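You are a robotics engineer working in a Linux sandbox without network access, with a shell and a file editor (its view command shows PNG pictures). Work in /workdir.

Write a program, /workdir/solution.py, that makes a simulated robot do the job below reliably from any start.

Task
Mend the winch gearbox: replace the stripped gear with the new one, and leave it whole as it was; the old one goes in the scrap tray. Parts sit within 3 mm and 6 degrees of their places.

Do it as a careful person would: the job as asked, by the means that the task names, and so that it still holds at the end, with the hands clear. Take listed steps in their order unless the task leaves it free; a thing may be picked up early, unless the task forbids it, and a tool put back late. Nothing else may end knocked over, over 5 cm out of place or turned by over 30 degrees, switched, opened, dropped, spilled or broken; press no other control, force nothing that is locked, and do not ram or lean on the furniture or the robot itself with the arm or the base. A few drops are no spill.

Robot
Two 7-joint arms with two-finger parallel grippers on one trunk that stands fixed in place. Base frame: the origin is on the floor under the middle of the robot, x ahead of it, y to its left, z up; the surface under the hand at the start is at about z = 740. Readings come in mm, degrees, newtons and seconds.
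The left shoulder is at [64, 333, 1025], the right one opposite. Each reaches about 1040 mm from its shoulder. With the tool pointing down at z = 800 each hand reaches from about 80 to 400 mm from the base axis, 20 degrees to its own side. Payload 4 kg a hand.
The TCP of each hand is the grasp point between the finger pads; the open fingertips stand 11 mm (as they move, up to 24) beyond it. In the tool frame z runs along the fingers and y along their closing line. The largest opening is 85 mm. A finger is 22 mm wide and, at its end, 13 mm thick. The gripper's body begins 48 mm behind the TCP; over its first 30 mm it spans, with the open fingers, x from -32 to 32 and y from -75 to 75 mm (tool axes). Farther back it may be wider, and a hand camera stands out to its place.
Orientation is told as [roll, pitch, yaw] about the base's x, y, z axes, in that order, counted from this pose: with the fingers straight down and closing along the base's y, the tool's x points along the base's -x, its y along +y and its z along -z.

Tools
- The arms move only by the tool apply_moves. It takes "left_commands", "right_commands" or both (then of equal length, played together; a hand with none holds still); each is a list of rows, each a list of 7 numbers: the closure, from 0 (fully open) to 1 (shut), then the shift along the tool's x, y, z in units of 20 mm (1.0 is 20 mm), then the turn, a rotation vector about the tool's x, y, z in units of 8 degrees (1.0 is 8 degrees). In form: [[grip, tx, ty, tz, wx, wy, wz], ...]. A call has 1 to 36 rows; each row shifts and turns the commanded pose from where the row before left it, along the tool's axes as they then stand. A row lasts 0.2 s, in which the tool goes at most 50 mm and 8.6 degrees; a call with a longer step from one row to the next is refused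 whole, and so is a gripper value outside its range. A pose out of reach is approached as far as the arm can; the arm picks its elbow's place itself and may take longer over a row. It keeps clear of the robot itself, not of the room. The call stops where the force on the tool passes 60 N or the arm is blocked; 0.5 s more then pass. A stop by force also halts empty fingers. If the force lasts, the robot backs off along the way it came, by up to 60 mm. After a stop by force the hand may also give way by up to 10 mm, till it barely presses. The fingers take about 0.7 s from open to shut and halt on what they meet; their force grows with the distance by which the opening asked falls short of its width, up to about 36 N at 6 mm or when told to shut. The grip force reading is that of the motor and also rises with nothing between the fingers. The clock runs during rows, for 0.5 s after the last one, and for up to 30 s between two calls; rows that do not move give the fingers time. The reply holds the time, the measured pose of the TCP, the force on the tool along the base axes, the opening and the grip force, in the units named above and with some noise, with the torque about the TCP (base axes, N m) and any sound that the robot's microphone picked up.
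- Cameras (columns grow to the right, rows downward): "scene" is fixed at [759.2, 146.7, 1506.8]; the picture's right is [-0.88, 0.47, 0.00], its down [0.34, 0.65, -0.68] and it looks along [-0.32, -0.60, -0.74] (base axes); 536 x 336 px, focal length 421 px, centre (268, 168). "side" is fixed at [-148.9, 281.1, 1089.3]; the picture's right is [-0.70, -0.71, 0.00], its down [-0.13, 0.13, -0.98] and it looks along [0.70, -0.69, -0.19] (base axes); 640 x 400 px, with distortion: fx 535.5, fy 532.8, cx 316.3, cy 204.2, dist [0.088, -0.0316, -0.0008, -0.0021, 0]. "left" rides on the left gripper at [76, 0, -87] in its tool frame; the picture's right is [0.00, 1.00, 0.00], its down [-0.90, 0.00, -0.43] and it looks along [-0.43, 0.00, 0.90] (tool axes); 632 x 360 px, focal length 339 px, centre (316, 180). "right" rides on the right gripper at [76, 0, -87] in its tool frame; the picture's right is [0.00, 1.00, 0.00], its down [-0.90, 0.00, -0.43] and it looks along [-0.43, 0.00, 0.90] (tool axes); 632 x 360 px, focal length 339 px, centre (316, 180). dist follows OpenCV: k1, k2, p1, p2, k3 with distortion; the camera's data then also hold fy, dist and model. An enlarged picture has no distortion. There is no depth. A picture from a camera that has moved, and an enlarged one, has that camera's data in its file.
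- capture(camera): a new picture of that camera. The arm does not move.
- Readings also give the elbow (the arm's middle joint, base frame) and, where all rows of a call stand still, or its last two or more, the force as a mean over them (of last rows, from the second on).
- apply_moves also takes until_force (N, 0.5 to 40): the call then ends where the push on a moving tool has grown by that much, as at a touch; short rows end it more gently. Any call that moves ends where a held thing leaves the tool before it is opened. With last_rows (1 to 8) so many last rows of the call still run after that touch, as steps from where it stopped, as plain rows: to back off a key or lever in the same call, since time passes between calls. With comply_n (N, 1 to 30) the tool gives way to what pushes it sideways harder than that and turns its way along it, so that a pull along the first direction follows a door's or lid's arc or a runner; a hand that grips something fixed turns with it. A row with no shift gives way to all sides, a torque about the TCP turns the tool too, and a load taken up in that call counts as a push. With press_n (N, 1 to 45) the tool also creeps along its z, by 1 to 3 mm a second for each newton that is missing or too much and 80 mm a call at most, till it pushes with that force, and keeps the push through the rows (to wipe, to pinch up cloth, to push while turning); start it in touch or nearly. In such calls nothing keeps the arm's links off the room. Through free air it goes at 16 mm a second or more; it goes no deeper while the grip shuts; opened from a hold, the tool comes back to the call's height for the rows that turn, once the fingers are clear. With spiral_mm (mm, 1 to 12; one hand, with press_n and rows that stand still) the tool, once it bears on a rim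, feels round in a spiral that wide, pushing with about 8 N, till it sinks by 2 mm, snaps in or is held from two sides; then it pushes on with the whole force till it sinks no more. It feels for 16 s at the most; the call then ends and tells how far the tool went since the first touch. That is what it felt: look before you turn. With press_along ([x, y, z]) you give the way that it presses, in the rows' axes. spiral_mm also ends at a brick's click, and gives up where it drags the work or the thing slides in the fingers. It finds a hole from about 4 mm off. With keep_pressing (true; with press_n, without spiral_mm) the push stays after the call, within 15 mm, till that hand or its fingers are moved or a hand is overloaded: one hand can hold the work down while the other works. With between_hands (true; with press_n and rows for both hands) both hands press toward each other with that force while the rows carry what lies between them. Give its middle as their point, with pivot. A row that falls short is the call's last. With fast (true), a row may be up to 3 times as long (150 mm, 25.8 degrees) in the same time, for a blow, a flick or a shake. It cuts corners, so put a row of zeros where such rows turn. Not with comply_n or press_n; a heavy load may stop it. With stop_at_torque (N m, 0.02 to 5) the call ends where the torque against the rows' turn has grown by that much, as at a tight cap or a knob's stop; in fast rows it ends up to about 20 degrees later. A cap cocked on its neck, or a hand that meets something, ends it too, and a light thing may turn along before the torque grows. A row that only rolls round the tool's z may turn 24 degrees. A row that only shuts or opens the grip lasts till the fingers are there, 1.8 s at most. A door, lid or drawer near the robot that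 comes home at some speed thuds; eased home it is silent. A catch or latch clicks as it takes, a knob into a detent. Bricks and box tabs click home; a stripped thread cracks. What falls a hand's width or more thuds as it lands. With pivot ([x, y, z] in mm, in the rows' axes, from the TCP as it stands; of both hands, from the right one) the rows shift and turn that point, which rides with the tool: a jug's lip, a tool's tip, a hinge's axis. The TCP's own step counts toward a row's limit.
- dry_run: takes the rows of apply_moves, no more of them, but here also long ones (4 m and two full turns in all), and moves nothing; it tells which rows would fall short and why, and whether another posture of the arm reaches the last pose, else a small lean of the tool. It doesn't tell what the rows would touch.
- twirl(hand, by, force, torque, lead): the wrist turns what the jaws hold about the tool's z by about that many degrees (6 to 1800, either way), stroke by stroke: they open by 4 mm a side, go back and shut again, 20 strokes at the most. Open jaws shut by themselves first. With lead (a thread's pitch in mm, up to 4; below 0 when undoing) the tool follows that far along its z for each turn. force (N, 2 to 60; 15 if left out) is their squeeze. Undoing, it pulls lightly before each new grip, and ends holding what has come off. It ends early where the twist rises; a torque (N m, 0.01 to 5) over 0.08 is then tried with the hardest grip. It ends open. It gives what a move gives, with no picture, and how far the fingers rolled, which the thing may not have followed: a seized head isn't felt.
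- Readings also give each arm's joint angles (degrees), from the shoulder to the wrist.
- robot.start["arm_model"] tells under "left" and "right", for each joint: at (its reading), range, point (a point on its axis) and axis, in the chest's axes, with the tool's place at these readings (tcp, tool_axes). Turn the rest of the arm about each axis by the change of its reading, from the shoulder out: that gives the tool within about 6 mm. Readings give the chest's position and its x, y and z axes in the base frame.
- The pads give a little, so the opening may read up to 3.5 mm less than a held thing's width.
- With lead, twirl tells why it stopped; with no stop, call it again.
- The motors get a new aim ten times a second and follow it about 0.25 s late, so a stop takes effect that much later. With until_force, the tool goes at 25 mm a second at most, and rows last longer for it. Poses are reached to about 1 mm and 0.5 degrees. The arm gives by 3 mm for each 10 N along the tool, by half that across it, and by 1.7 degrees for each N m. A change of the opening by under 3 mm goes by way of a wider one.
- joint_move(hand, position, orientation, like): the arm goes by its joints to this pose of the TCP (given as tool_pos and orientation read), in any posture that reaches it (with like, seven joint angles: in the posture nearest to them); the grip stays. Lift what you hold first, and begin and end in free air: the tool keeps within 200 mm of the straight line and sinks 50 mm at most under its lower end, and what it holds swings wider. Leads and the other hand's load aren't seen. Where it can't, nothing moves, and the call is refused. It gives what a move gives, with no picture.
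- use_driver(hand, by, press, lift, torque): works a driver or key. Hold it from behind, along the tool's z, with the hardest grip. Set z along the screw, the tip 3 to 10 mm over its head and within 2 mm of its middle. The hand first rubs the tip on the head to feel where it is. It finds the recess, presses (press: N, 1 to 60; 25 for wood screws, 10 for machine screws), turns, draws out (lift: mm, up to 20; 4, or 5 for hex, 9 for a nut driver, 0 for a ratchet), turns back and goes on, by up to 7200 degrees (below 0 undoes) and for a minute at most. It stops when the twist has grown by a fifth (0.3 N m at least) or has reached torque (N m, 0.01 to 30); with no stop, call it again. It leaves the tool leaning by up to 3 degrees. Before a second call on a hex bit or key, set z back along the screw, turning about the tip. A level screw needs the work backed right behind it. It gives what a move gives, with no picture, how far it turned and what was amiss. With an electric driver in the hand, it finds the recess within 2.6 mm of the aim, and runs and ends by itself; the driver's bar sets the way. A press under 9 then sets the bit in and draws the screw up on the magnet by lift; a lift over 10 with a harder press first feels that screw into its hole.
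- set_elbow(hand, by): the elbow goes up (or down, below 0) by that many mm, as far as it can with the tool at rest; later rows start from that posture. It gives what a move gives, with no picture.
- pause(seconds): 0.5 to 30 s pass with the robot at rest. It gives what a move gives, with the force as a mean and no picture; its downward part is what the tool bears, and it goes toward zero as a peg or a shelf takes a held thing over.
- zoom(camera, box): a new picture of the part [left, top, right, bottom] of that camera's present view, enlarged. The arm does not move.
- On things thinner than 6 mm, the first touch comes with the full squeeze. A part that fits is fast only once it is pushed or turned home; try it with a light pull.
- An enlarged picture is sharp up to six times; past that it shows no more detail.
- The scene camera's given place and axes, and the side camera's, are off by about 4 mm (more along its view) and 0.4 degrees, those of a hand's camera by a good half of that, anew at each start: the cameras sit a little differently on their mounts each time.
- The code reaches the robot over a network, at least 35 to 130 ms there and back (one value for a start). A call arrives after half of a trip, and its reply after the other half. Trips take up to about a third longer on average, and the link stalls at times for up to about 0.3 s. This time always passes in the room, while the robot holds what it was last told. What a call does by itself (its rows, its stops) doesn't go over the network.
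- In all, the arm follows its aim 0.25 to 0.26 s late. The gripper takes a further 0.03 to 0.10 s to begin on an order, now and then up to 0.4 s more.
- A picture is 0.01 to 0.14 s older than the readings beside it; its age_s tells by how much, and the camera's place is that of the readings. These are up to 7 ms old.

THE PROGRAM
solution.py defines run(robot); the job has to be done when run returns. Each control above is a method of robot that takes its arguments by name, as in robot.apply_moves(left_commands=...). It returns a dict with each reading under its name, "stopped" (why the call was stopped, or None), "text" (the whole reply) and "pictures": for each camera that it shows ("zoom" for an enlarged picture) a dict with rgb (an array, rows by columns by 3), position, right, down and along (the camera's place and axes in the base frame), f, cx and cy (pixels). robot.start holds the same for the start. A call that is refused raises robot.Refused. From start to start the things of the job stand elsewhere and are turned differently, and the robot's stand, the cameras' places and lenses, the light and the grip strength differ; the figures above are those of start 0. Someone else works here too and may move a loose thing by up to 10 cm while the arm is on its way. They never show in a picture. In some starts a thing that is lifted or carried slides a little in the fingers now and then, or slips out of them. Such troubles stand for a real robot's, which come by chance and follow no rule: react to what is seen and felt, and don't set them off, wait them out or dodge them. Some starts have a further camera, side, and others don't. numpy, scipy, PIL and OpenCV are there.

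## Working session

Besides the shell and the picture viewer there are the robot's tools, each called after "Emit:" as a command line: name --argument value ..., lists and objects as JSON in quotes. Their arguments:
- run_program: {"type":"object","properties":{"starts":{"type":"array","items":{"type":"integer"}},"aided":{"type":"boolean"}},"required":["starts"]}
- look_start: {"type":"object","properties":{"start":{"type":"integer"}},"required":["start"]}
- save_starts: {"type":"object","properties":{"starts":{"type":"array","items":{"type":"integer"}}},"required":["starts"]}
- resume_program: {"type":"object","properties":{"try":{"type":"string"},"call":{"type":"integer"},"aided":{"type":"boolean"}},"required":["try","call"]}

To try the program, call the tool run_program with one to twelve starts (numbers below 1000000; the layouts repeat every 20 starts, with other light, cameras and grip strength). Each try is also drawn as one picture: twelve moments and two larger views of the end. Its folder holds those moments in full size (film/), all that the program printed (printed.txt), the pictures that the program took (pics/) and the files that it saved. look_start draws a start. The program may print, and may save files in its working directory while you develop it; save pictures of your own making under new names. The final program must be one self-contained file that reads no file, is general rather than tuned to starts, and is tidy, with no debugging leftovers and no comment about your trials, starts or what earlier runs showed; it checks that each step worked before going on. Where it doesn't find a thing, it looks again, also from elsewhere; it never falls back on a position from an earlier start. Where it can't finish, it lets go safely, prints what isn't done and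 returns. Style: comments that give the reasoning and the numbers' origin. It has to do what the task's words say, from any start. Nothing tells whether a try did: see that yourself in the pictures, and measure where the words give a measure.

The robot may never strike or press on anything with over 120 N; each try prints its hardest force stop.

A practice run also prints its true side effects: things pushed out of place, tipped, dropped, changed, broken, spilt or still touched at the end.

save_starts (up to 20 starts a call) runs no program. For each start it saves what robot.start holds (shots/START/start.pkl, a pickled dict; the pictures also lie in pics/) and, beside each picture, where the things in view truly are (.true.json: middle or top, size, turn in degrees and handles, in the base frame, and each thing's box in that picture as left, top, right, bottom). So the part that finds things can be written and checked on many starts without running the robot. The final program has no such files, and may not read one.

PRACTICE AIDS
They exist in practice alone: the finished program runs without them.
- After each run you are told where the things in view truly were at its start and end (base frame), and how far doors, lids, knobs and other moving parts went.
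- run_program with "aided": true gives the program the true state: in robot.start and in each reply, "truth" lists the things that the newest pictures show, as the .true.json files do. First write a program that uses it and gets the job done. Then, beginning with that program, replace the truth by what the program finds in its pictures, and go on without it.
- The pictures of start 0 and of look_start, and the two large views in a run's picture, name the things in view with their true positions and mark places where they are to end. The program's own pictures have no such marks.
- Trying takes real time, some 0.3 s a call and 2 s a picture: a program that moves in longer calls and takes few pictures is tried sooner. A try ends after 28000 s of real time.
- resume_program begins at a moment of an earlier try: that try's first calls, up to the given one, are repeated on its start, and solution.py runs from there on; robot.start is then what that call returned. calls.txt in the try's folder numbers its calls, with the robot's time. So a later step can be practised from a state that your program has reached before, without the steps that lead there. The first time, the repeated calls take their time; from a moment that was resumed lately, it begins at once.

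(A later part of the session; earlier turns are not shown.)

View /tmp/ov_right0.png

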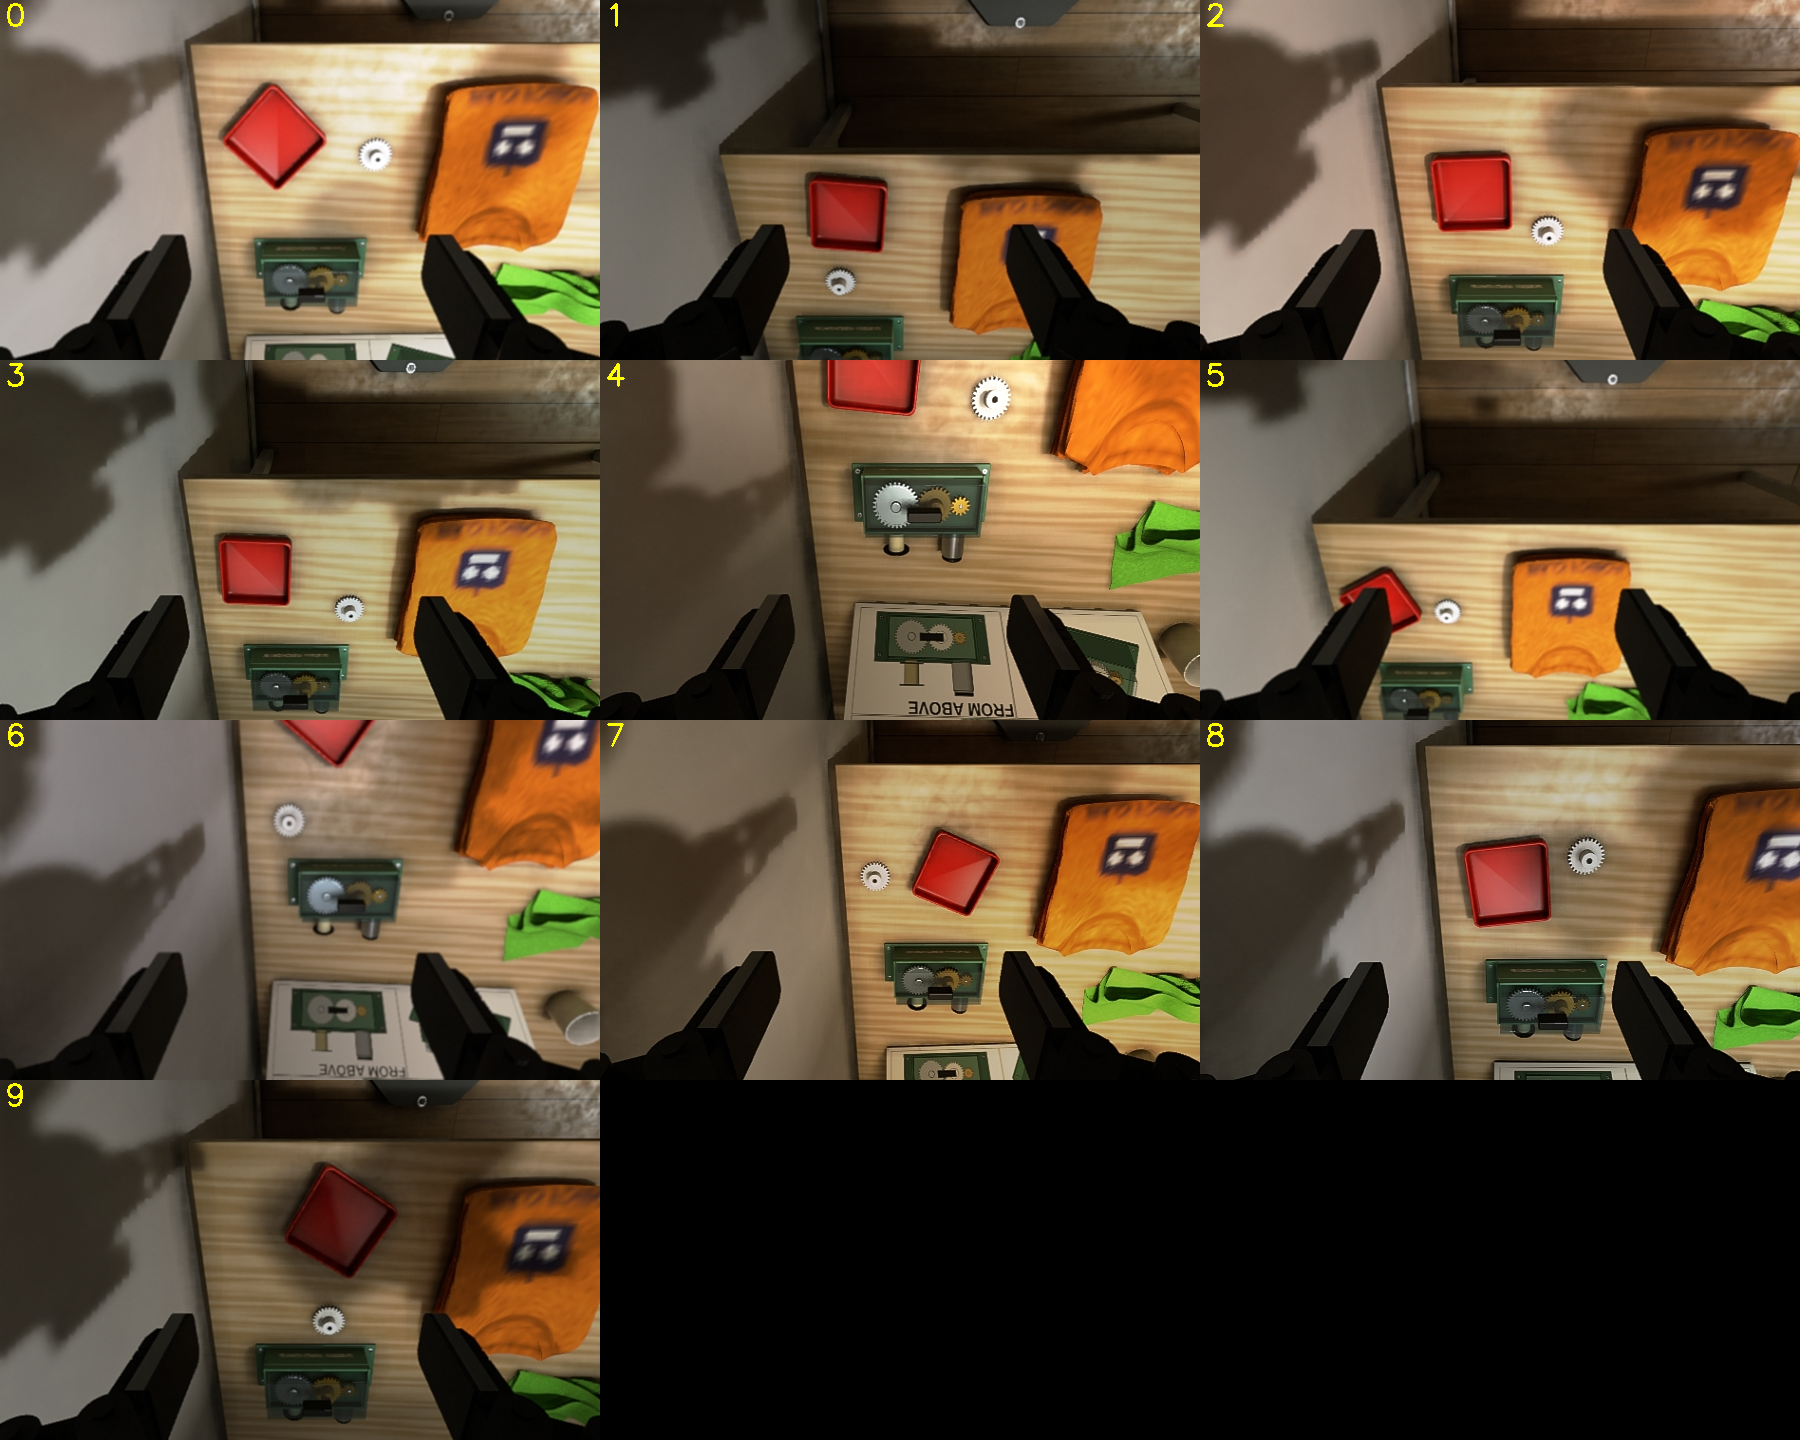

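View /tmp/ov_right1.png

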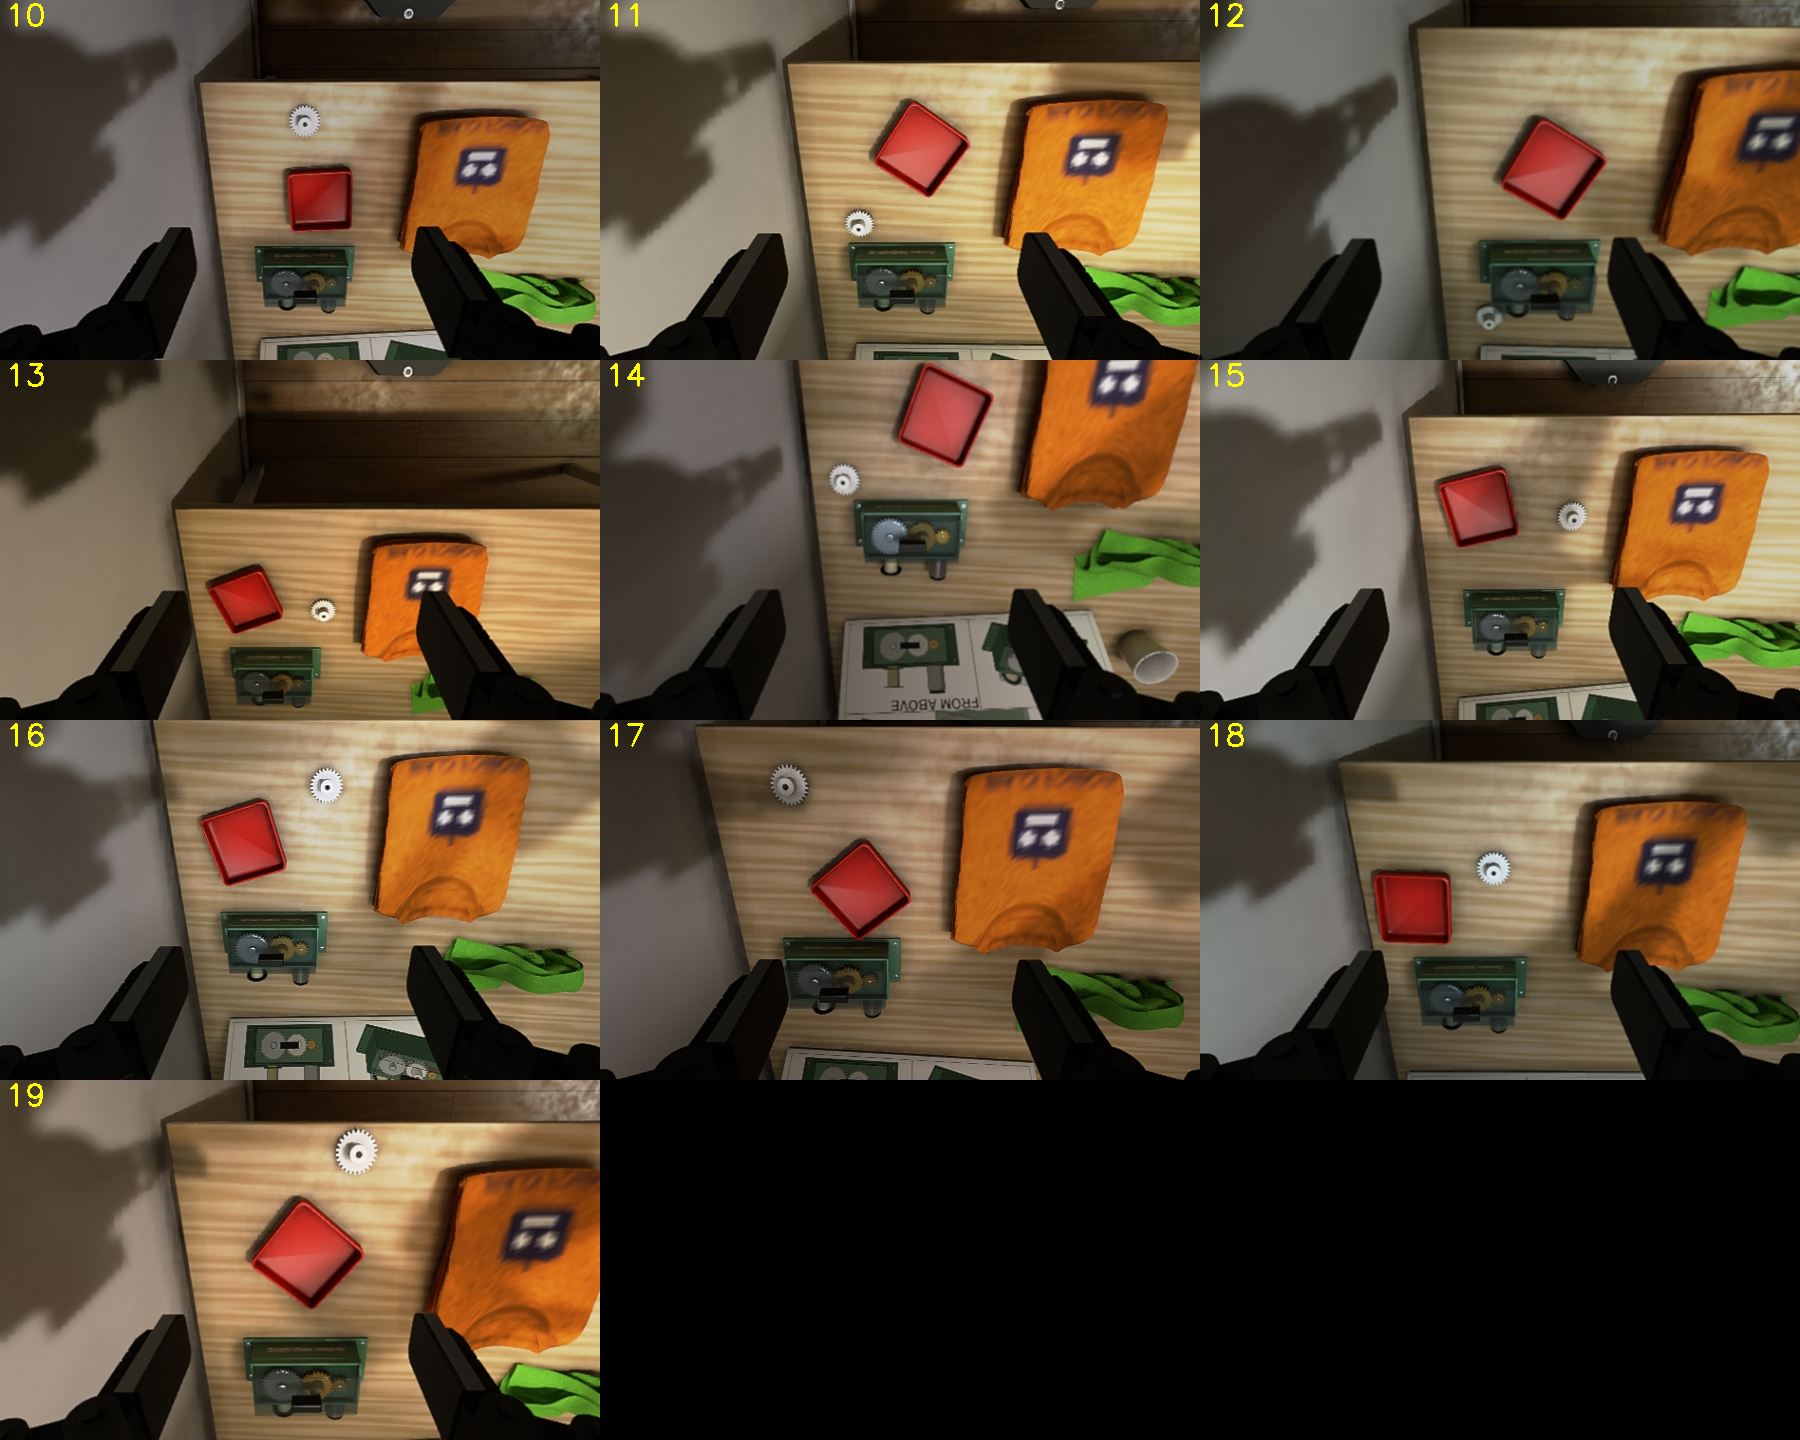

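View /tmp/ov_scene0.png

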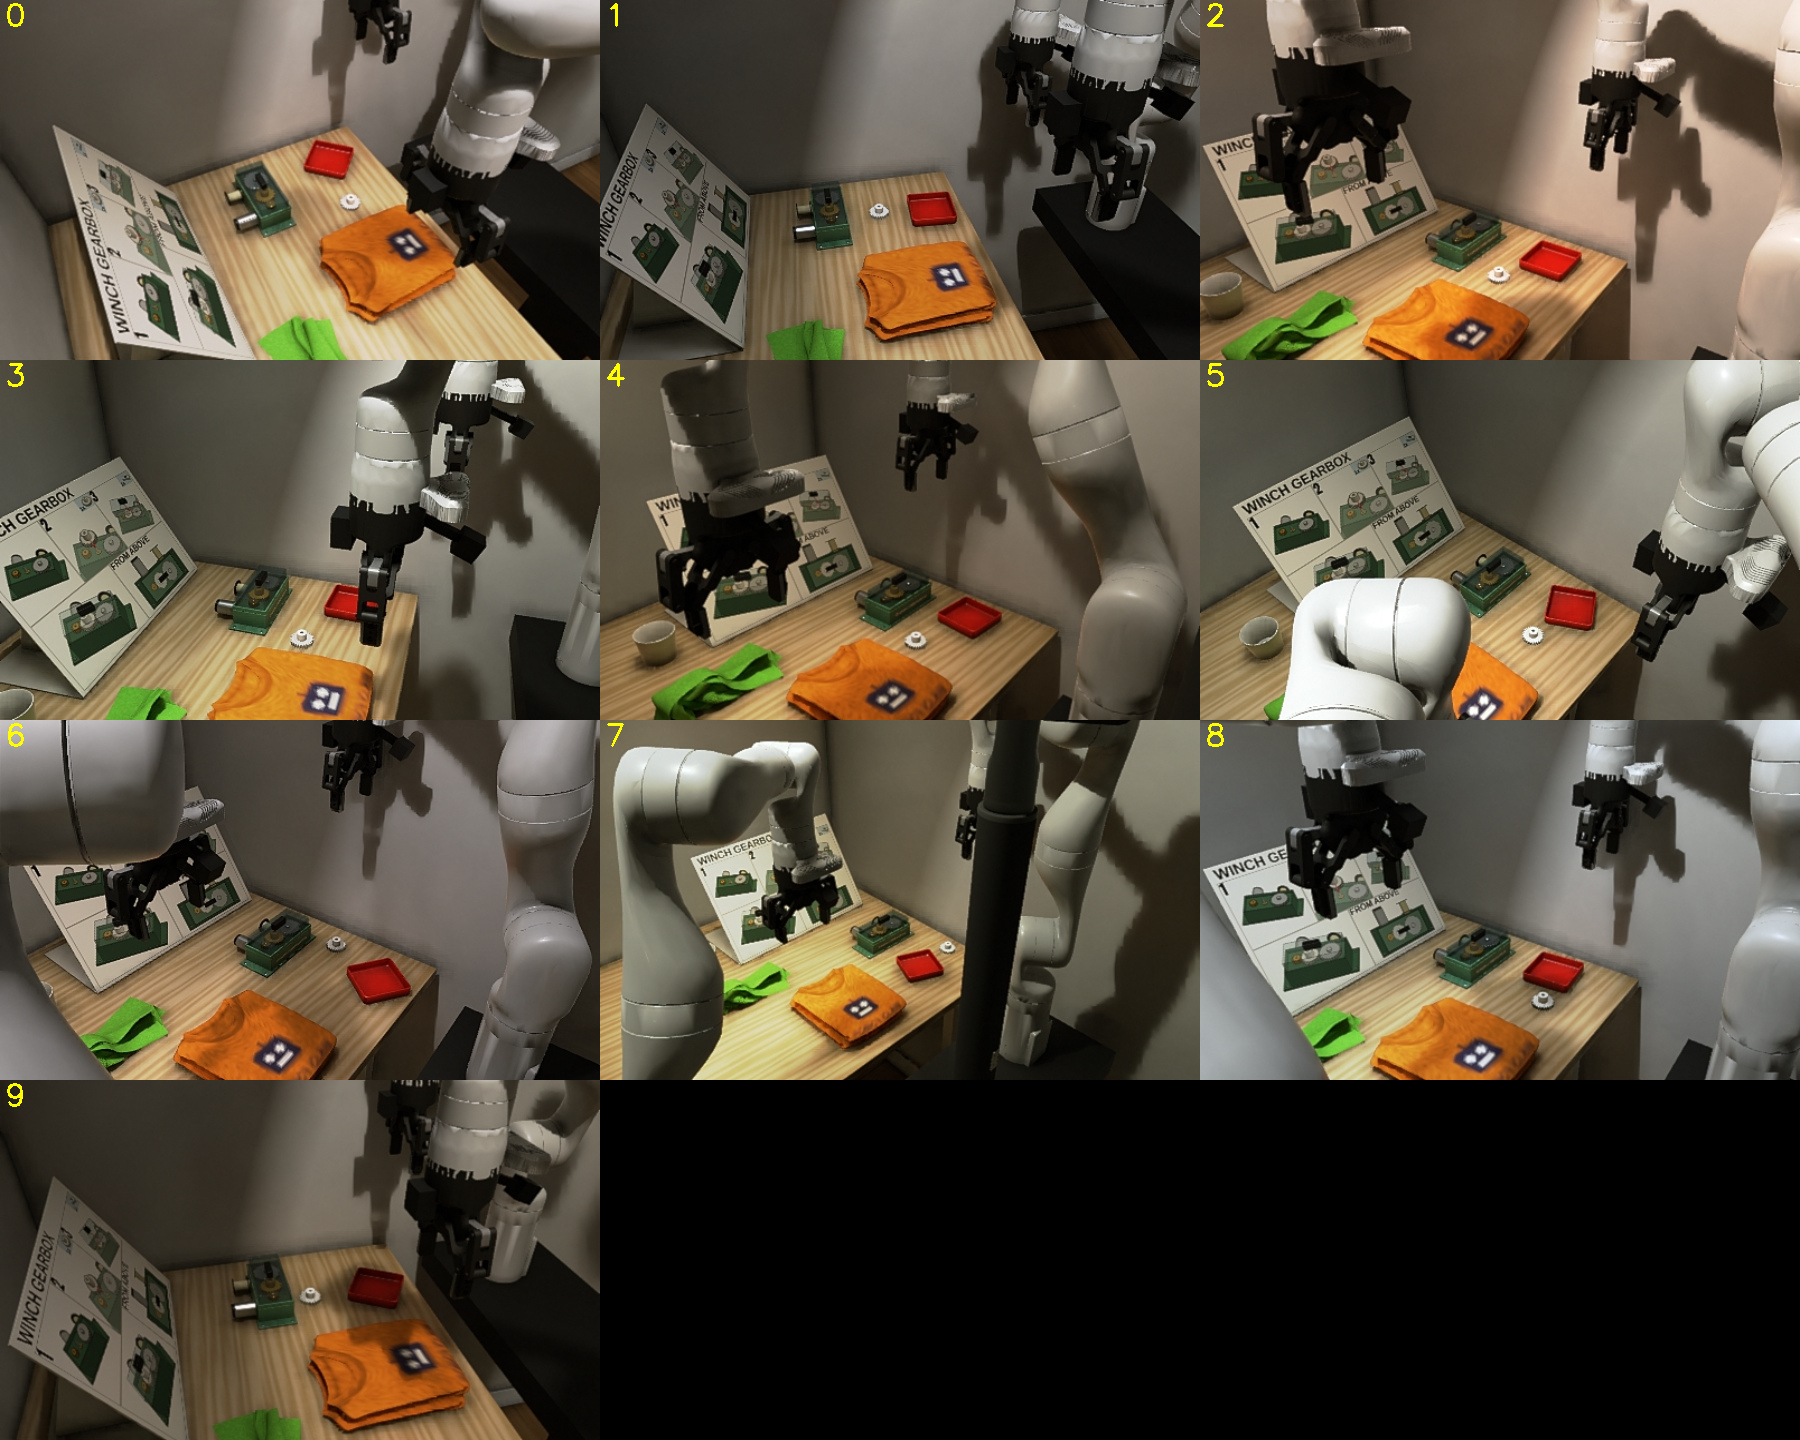

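```bash
mkdir -p /workdir/dev; cd /workdir; cat > dev/base.py <<'E'
import numpy as np, cv2, pickle, time
from scipy.spatial.transform import Rotation as Rot
R0=np.diag([-1.,1.,-1.])
def rot(r=0,p=0,y=0): return Rot.from_euler('xyz',[r,p,y],degrees=True).as_matrix()@R0
class Arm:
    def __init__(s,robot,hand='right'):
        s.r=robot; s.h=hand; s.last=robot.start; s.grip=0.0; s.n=0
    @property
    def pos(s): return np.array(s.last[s.h+'_tool_pos'],float)
    @property
    def R(s): return rot(*s.last[s.h+'_orientation'])
    def rows(s,p,R,step=40,turn=7.5,grip=None,p0=None,Ra=None):
        p0=s.pos if p0 is None else p0; Ra=s.R if Ra is None else Ra
        g=s.grip if grip is None else grip
        d=np.array(p,float)-p0; w=Rot.from_matrix(Ra.T@R).as_rotvec()
        n=max(1,int(np.ceil(max(np.linalg.norm(d)/step,np.degrees(np.linalg.norm(w))/turn))))
        out=[];Rc=Ra
        for i in range(n):
            out.append([g,*(Rc.T@d/n/20),*(np.degrees(w)/n/8)])
            Rc=Rc@Rot.from_rotvec(w/n).as_matrix()
        return [[float(v) for v in r] for r in out]
    def do(s,rows,tag='',**k):
        s.last=s.r.apply_moves(**{s.h+'_commands':rows},**k); s.show(tag); return s.last
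    def show(s,tag=''):
        L=s.last;h=s.h
        print(tag,'t',L['t'],L[h+'_tool_pos'],L[h+'_orientation'],'F',L[h+'_contact_force'],'T',L[h+'_torque'],'gap',L[h+'_finger_gap'],L[h+'_finger_force'],'stop',L['stopped'],'pics',list(L.get('pictures',{})))
    def go(s,p,R=None,step=40,tag='',**k):
        R=s.R if R is None else R
        return s.do(s.rows(p,R,step),tag or 'go %s'%np.round(p,1),**k)
    def setgrip(s,g):
        s.grip=g; return s.do([[g,0,0,0,0,0,0]],'grip')
def save(name,p):
    cv2.imwrite(name+'.png',p['rgb'][:,:,::-1]); pickle.dump(p,open(name+'.pkl','wb'))
def proj(p,X):
    d=np.array(X,float)-p['position']; z=d@p['along']
    return np.stack([p['cx']+p['f']*(d@p['right'])/z,p['cy']+p['f']*(d@p['down'])/z],-1)
def zoomat(robot,cam,p,X,half):
    u,v=proj(p,X); H,W=p['rgb'].shape[:2]
    b=[max(0,u-half),max(0,v-half*.75),min(W,u+half),min(H,v+half*.75)]
    return robot.zoom(camera=cam,box=[int(x) for x in b])['pictures']['zoom']
def truth(r,name):
    for t in r['truth']['things'] if isinstance(r['truth'],dict) else r['truth']:
        if t['name']==name and 'centre' in t: return t
E
cat dev/base.py > solution.py; cat >> solution.py <<'E'
def run(robot):
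    print(robot.start['truth'])
    a=Arm(robot)
    z=robot.zoom(camera='side',box=[80,130,320,310]); print(z['text']); save('leaf',z['pictures']['zoom'])
    print({k:(v if k!='rgb' else v.shape) for k,v in z['pictures']['zoom'].items()})
    C=np.array([538,-442,800.])
    r=a.go([500,-442,900],rot()); print(r['text'])
    p=robot.capture(camera='right')['pictures']['right']; save('c1',p)
    save('z1',zoomat(robot,'right',p,C,150))
    r=a.go([470,-442,830],rot(0,-25,0))
    p=robot.capture(camera='right')['pictures']['right']; save('c2',p)
    save('z2',zoomat(robot,'right',p,C,170))
    r=a.go([560,-442,900],rot(0,0,0))
    r=a.go([560,-442,900],rot(0,20,0))
    p=robot.capture(camera='right')['pictures']['right']; save('c3',p)
    save('z3',zoomat(robot,'right',p,C,150))
    r=a.go([400,-360,860],rot(0,0,0))
    r=a.go([400,-360,810],rot(0,0,0))
    p=robot.capture(camera='right')['pictures']['right']; save('c4',p)
    save('z4',zoomat(robot,'right',p,[376,-360,751],80))
    r=a.go([450,-350,950],rot(0,-40,0))
    p=robot.capture(camera='right')['pictures']['right']; save('c5',p)
E
```

```text
(no output)
```

Emit:
run_program --starts '[0]' --aided true

```text
start 0: the program ran to its end; ended at 15 s after 17 calls; force stops 0; side effects: none; picture: runs/002_start0/film.png
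truly, at the start (base frame, mm): new gear middle [376.0, -360.0, 751.0], turned 163.0 degrees; gearbox cover middle [538.0, -442.0, 800.0], turned -90.0 degrees; stripped gear middle [538.0, -428.0, 790.0], turned -90.0 degrees; scrap tray top [353.0, -489.0, 744.0], turned 45.0 degrees; folded orange t-shirt middle [405.0, -202.0, 771.0], turned -89.0 degrees; microfiber cloth middle [594.0, -54.0, 759.0]; scrap tray middle [353.0, -489.0, 751.0], turned 45.0 degrees; folded orange t-shirt middle [408.0, -198.0, 750.0], turned -91.0 degrees; scrap cup middle [758.0, -38.0, 770.0], turned -100.0 degrees
truly, at the end (base frame, mm): new gear middle [376.0, -360.0, 751.0], turned 163.0 degrees; gearbox cover middle [538.0, -442.0, 800.0], turned -90.0 degrees; stripped gear middle [538.0, -428.0, 790.0], turned -90.0 degrees; scrap tray top [353.0, -489.0, 744.0], turned 45.0 degrees; folded orange t-shirt middle [405.0, -202.0, 771.0], turned -89.0 degrees; folded orange t-shirt middle [408.0, -198.0, 750.0], turned -91.0 degrees; scrap tray middle [353.0, -489.0, 751.0], turned 45.0 degrees; microfiber cloth middle [594.0, -54.0, 759.0]; gearbox leaflet middle [786.0, -339.0, 873.0], turned -89.0 degrees; scrap cup middle [758.0, -38.0, 770.0], turned -100.0 degrees
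41.0], [622.0, 42.0, 741.0]], 'top_z': 801.0}, {'name': 'scrap tray', 'centre': [353.0, -489.0, 751.0], 'size': [95.0, 95.0, 22.0], 'yaw': 45.0, 'tilt': 0, 'foot_top_z': [740.0, 762.0]}, {'name': 'folded orange t-shirt', 'centre': [408.0, -198.0, 750.0], 'size': [189.0, 229.0, 21.0], 'yaw': -91.0, 'tilt': 0, 'foot_top_z': [738.0, 762.0]}, {'name': 'scrap cup', 'centre': [758.0, -38.0, 770.0], 'size': [68.0, 66.0, 60.0], 'yaw': -100.0, 'tilt': 0, 'foot_top_z': [740.0, 800.0]}]
2.20 times; it has an f, cx and cy of its own
{'position': array([-148.9,  281.1, 1089.3]), 'right': array([-0.7046, -0.7096,  0.    ]), 'down': array([-0.1319,  0.1309, -0.9826]), 'along': array([ 0.6973, -0.6923, -0.1858]), 'f': 1177.4, 'cx': 570.9, 'cy': 163.6, 'age_s': 0.043, 'rgb': (397, 640, 3)}
go [ 500 -442  900] t 2.9 [500.1, -441.9, 901.2] [0.0, 0.0, 0.0] F [-0.2, -0.1, -1.8] T [0.0, 0.01, 0.0] gap 85.3 0.0 stop None pics []
t: 2.9
left_tool_pos: [453.6, -75.4, 1040.2]
left_orientation: [0.0, 0.0, 0.0]
left_contact_force: [-0.2, 0.1, 0.0]
left_torque: [0.01, -0.02, 0.0]
left_finger_gap: 85.2
left_finger_force: 0.0
left_joint angles: [50.1, 36.5, 9.5, 56.0, -5.7, 87.8, 137.8]
left_elbow: [227.0, 141.6, 1362.6]
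right_tool_pos: [500.1, -441.9, 901.2]
right_orientation: [0.0, 0.0, 0.0]
right_contact_force: [-0.2, -0.1, -1.8]
right_torque: [0.0, 0.01, 0.0]
right_finger_gap: 85.3
right_finger_force: 0.0
right_joint angles: [-19.1, 28.6, -6.9, 97.4, 4.0, 54.1, -169.3]
right_elbow: [248.8, -401.2, 1394.2]
right joints allow a turn about the tool's z of: [60.0, -360.0]
chest position: [0.1, -0.1, 1025.0]
chest axes: [[1.0, 0.0, 0.0], [0.0, 1.0, 0.0], [0.0, 0.0, 1.0]]
go [ 470 -442  830] t 5.4 [469.2, -444.1, 828.2] [0.1, -25.1, 0.0] F [0.1, -1.2, -0.5] T [0.03, 0.02, 0.01] gap 85.3 0.0 stop None pics []
go [ 560 -442  900] t 7.4 [560.9, -439.6, 899.8] [-0.2, 0.0, 0.1] F [0.0, 0.0, -0.7] T [0.01, 0.01, -0.03] gap 85.3 0.1 stop None pics []
go [ 560 -442  900] t 8.7 [560.1, -442.8, 901.9] [-0.1, 20.1, 0.0] F [0.0, 0.8, -0.6] T [0.01, -0.01, -0.03] gap 85.3 0.0 stop None pics []
go [ 400 -360  860] t 10.7 [400.4, -360.5, 860.0] [0.2, -0.3, -0.1] F [0.5, 0.4, -0.7] T [0.0, 0.02, 0.01] gap 85.3 0.0 stop None pics []
go [ 400 -360  810] t 11.6 [400.9, -359.3, 807.2] [-0.2, 0.4, 0.0] F [-0.4, 0.3, 0.0] T [0.04, 0.0, 0.0] gap 85.3 0.1 stop None pics []
go [ 450 -350  950] t 15.1 [448.4, -349.4, 952.4] [0.6, -39.9, -0.5] F [0.9, 0.1, 0.0] T [-0.02, -0.01, 0.02] gap 85.3 0.0 stop None pics []
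```

```bash
cd /workdir; ls runs/002_start0 runs/002_start0/*; cat runs/002_start0/calls.txt; ls
```

```text
runs/002_start0/c1.pkl
runs/002_start0/c1.png
runs/002_start0/c2.pkl
runs/002_start0/c2.png
runs/002_start0/c3.pkl
runs/002_start0/c3.png
runs/002_start0/c4.pkl
runs/002_start0/c4.png
runs/002_start0/c5.pkl
runs/002_start0/c5.png
runs/002_start0/calls.txt
runs/002_start0/film.png
runs/002_start0/leaf.pkl
runs/002_start0/leaf.png
runs/002_start0/printed.txt
runs/002_start0/solution.py
runs/002_start0/z1.pkl
runs/002_start0/z1.png
runs/002_start0/z2.pkl
runs/002_start0/z2.png
runs/002_start0/z3.pkl
runs/002_start0/z3.png
runs/002_start0/z4.pkl
runs/002_start0/z4.png

runs/002_start0:
c1.pkl
c1.png
c2.pkl
c2.png
c3.pkl
c3.png
c4.pkl
c4.png
c5.pkl
c5.png
calls.txt
film
film.png
leaf.pkl
leaf.png
pics
printed.txt
solution.py
z1.pkl
z1.png
z2.pkl
z2.png
z3.pkl
z3.png
z4.pkl
z4.png

runs/002_start0/film:
00_0s.png
01_0s.png
02_5s.png
03_5s.png
04_5s.png
05_5s.png
06_11s.png
07_11s.png
08_11s.png
09_11s.png
10_15s.png
11_15s.png

runs/002_start0/pics:
000_left.json
000_left.png
000_right.json
000_right.png
000_scene.json
000_scene.png
000_side.json
000_side.png
001_zoom.json
001_zoom.png
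003_right.json
003_right.png
004_zoom.json
004_zoom.png
007_right.json
007_right.png
008_zoom.json
008_zoom.png
011_right.json
011_right.png
012_zoom.json
012_zoom.png
016_right.json
016_right.png
017_zoom.json
017_zoom.png
019_right.json
019_right.png
1 0.1 s zoom
2 2.9 s apply_moves
3 3.0 s capture
4 3.0 s zoom
5 5.4 s apply_moves
6 5.5 s capture
7 5.5 s zoom
8 7.4 s apply_moves
9 8.7 s apply_moves
10 8.7 s capture
11 8.8 s zoom
12 10.7 s apply_moves
13 11.6 s apply_moves
14 11.7 s capture
15 11.8 s zoom
16 15.1 s apply_moves
17 15.1 s capture
dev
pics
runs
shots
solution.py
start0
```

View /workdir/runs/002_start0/z1.png

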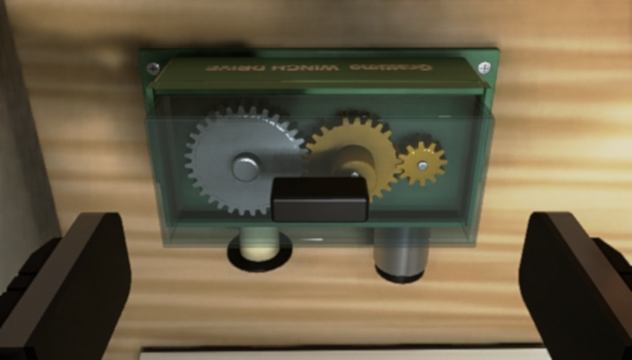

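View /workdir/runs/002_start0/z2.png

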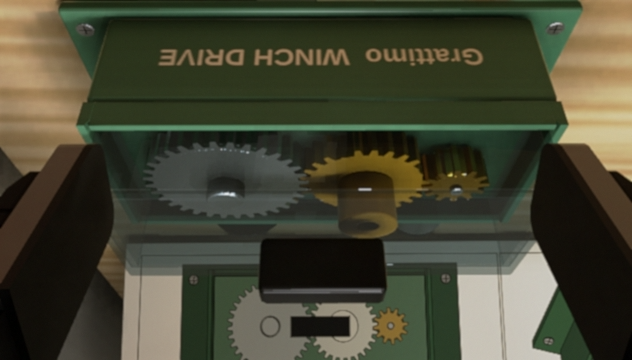

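View /workdir/runs/002_start0/z3.png

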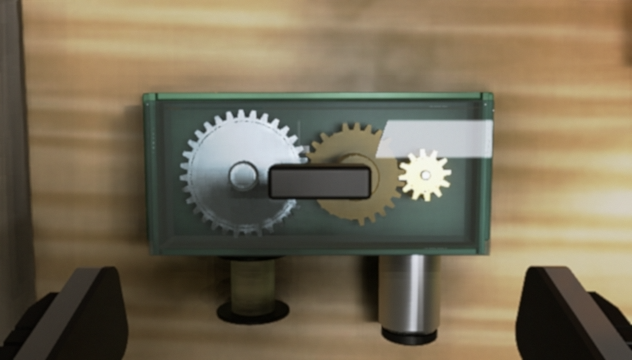

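View /workdir/runs/002_start0/z4.png

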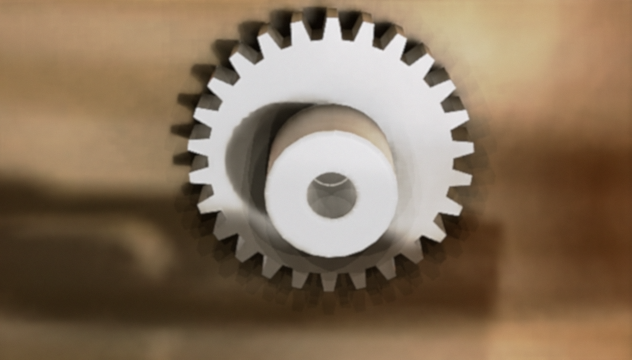

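View /workdir/runs/002_start0/leaf.png

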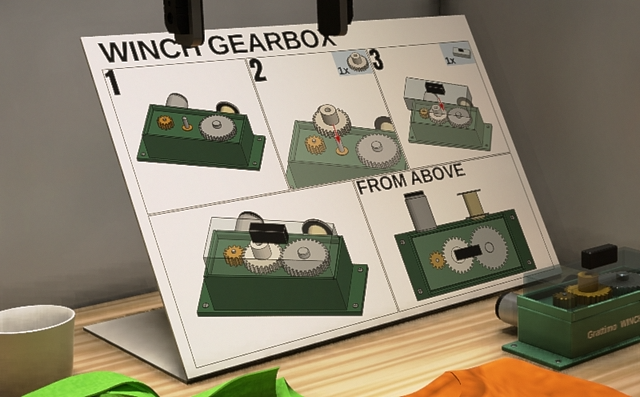

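View /workdir/runs/002_start0/c5.png

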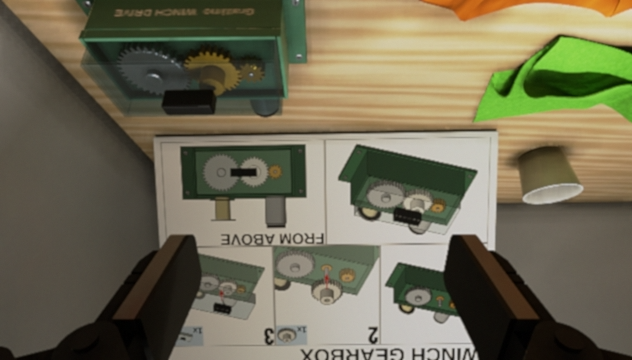

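View /workdir/runs/002_start0/film.png

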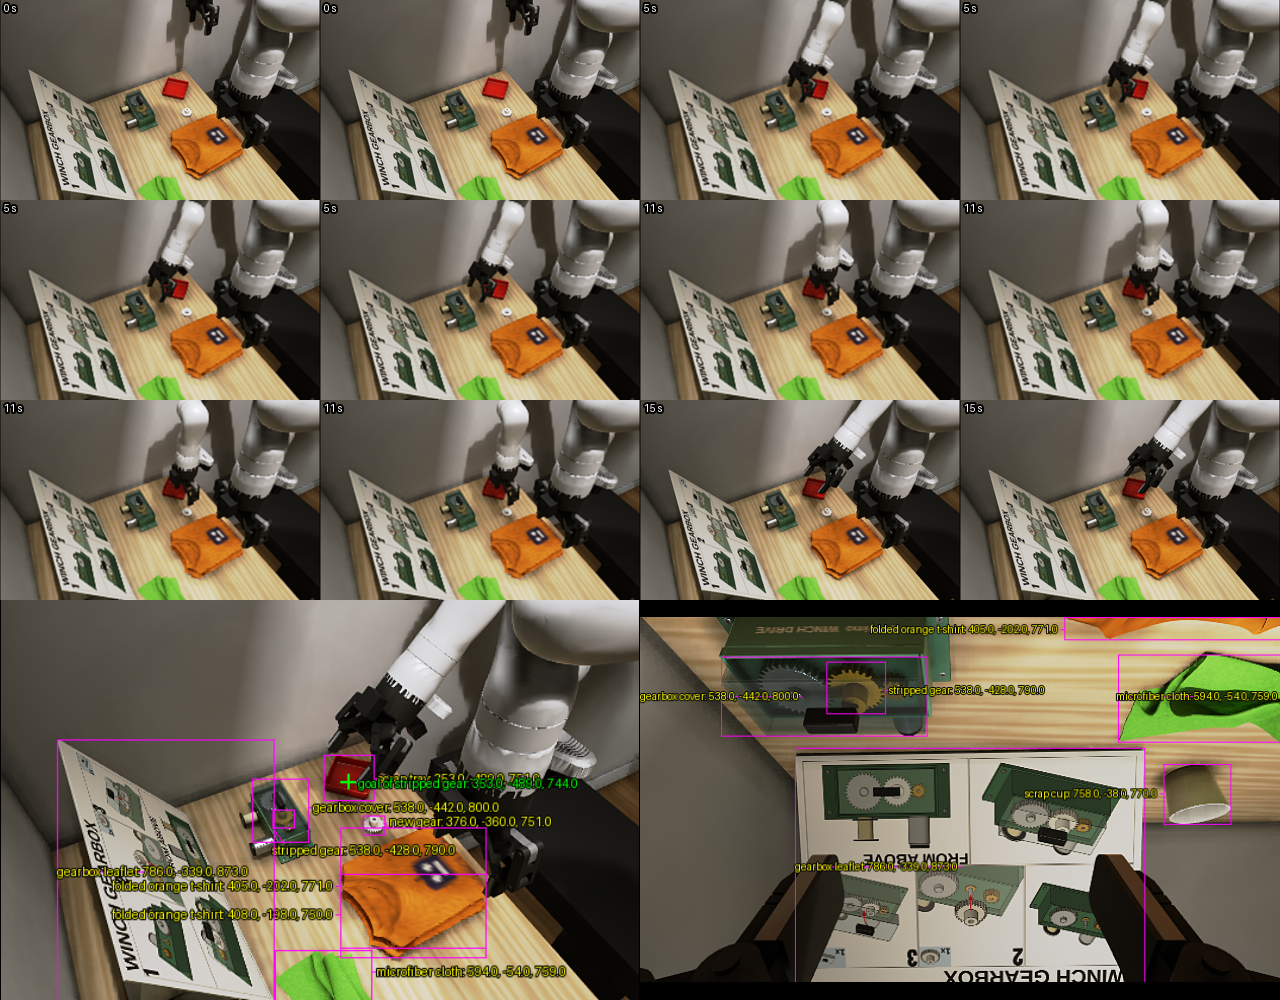

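```bash
cd /workdir; cat >> dev/base.py <<'E'
def fine(a,p,R,tol=0.25,n=5):
    for i in range(n):
        a.go(p,R)
        e=np.linalg.norm(a.pos-p); w=np.degrees(Rot.from_matrix(a.R.T@R).magnitude())
        if e<tol and w<0.2: break
def cap(robot,name):
    p=robot.capture(camera='right')['pictures']['right']; save(name,p); return p
E
cat dev/base.py > solution.py; cat >> solution.py <<'E'
def run(robot):
    a=Arm(robot)
    C=np.array([538,-442,800.])
    fine(a,np.array([538,-442,900.]),rot())
    for i in range(2):
        a.last=robot.pause(seconds=1); a.show('pause')
    p=cap(robot,'open')
    for g in [0.3,0.4,0.5,0.6,0.7,0.8,0.9,1.0,0.4]:
        a.setgrip(g); cap(robot,'g%d'%(g*10))
    fine(a,np.array([538,-442,860.]),rot())
    p=cap(robot,'h1'); save('h1z',zoomat(robot,'right',p,[538,-442,822],80))
    fine(a,np.array([538,-442,833.]),rot())
    p=cap(robot,'h2')
    a.setgrip(1.0)
    p=cap(robot,'h3')
    a.go([538,-442,843],rot(),step=3)
    a.go([538,-442,900],rot(),step=15)
    a.last=robot.pause(seconds=1); a.show('pause')
    p=cap(robot,'h4')
    save('s4',robot.zoom(camera='side',box=[270,160,400,300])['pictures']['zoom'])
    a.go([455,-390,900],rot())
    print(truth(robot.capture(camera='right'),'gearbox cover'))
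    a.go([545,-320,900],rot())
E
```

```text
(no output)
```

Emit:
run_program --starts '[0]' --aided true

```text
start 0: the program ran to its end; ended at 36 s after 49 calls; force stops 0; side effects: winch cover is still touched; picture: runs/003_start0/film.png
truly, at the start (base frame, mm): new gear middle [376.0, -360.0, 751.0], turned 163.0 degrees; gearbox cover middle [538.0, -442.0, 800.0], turned -90.0 degrees; stripped gear middle [538.0, -428.0, 790.0], turned -90.0 degrees; scrap tray top [353.0, -489.0, 744.0], turned 45.0 degrees; folded orange t-shirt middle [405.0, -202.0, 771.0], turned -89.0 degrees; microfiber cloth middle [594.0, -54.0, 759.0]; scrap tray middle [353.0, -489.0, 751.0], turned 45.0 degrees; folded orange t-shirt middle [408.0, -198.0, 750.0], turned -91.0 degrees; scrap cup middle [758.0, -38.0, 770.0], turned -100.0 degrees
truly, at the end (base frame, mm): new gear middle [376.0, -360.0, 751.0], turned 163.0 degrees; gearbox cover middle [548.0, -316.0, 865.0], turned -90.0 degrees; stripped gear middle [538.0, -428.0, 790.0], turned -90.0 degrees; scrap tray top [353.0, -489.0, 744.0], turned 45.0 degrees; folded orange t-shirt middle [405.0, -202.0, 771.0], turned -89.0 degrees; folded orange t-shirt middle [408.0, -198.0, 750.0], turned -91.0 degrees; gearbox leaflet middle [786.0, -339.0, 873.0], turned -89.0 degrees; microfiber cloth middle [594.0, -54.0, 759.0]; scrap tray middle [353.0, -489.0, 751.0], turned 45.0 degrees; scrap cup middle [758.0, -38.0, 770.0], turned -100.0 degrees
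.1] [0.0, 0.0, 0.0] F [-0.2, -1.0, -0.4] T [0.0, 0.02, 0.04] gap 51.2 0.1 stop None pics []
go [ 538. -442.  860.] t 20.4 [538.5, -442.5, 858.8] [0.0, 0.0, 0.0] F [-0.3, 0.0, 0.6] T [-0.02, 0.0, 0.02] gap 51.2 0.0 stop None pics []
go [ 538. -442.  860.] t 21.1 [538.6, -441.8, 859.9] [0.0, 0.0, 0.0] F [0.1, 0.2, 0.2] T [0.0, -0.02, 0.01] gap 51.2 0.1 stop None pics []
go [ 538. -442.  860.] t 21.9 [537.3, -442.0, 861.5] [0.0, 0.0, 0.0] F [-0.1, -0.1, -0.5] T [0.02, 0.0, 0.03] gap 51.2 0.1 stop None pics []
go [ 538. -442.  860.] t 22.6 [537.5, -441.9, 859.9] [0.0, 0.0, 0.0] F [0.2, 1.2, -0.1] T [0.0, -0.01, 0.02] gap 51.2 0.1 stop None pics []
go [ 538. -442.  860.] t 23.4 [537.9, -441.1, 859.9] [0.0, 0.0, 0.0] F [-0.2, -0.2, 0.7] T [-0.01, 0.05, 0.03] gap 51.2 0.0 stop None pics []
go [ 538. -442.  833.] t 24.3 [537.4, -442.0, 831.8] [0.0, 0.0, 0.0] F [0.2, 0.6, -0.4] T [-0.02, 0.01, 0.01] gap 51.2 0.1 stop None pics []
go [ 538. -442.  833.] t 25.1 [538.7, -441.8, 833.1] [0.0, 0.0, 0.0] F [0.4, -0.2, -0.7] T [-0.01, 0.02, 0.04] gap 51.2 0.1 stop None pics []
go [ 538. -442.  833.] t 25.8 [538.1, -442.7, 834.1] [0.0, 0.0, 0.0] F [-0.8, 0.3, 0.0] T [0.01, -0.02, -0.02] gap 51.2 0.1 stop None pics []
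go [ 538. -442.  833.] t 26.6 [538.6, -441.3, 833.8] [0.0, 0.0, 0.0] F [0.6, -1.1, 0.5] T [0.04, 0.02, -0.01] gap 51.2 0.1 stop None pics []
go [ 538. -442.  833.] t 27.3 [537.6, -440.7, 832.3] [0.0, 0.0, 0.0] F [0.3, 0.7, 0.2] T [-0.01, 0.0, -0.01] gap 51.2 0.0 stop None pics []
grip t 28.8 [537.6, -442.5, 833.0] [-0.2, 0.0, -0.1] F [0.9, -2.5, 0.9] T [0.05, 0.03, -0.02] gap 35.9 36.0 stop None pics []
go [ 538 -442  843] t 30.2 [537.9, -441.9, 843.2] [-0.1, 0.0, 0.0] F [0.3, 0.6, -0.3] T [-0.03, -0.03, 0.02] gap 35.9 35.6 stop None pics []
go [ 538 -442  900] t 31.6 [538.7, -443.6, 900.9] [0.3, -0.2, 0.0] F [0.5, -0.2, -0.1] T [-0.04, -0.01, -0.02] gap 35.9 36.3 stop None pics []
pause t 33.1 [538.6, -443.5, 900.5] [0.3, -0.2, 0.0] F [-0.6, -0.1, -0.4] T [-0.02, 0.03, -0.04] gap 35.9 35.5 stop None pics []
go [ 455 -390  900] t 34.5 [450.6, -389.7, 900.5] [-0.1, -0.1, -0.1] F [0.3, 0.0, -0.1] T [0.0, 0.03, 0.0] gap 35.9 35.4 stop None pics []
{'name': 'gearbox cover', 'centre': [451.0, -390.0, 868.0], 'size': [128.0, 58.0, 44.0], 'yaw': -90.0, 'tilt': 0, 'foot_top_z': [846.0, 890.0], 'handles': [[451.0, -390.0, 883.0]]}
go [ 545 -320  900] t 35.7 [547.9, -316.4, 898.2] [-0.1, 0.4, 0.3] F [-0.2, -0.1, -1.2] T [0.04, 0.03, 0.02] gap 35.9 35.5 stop None pics []
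```

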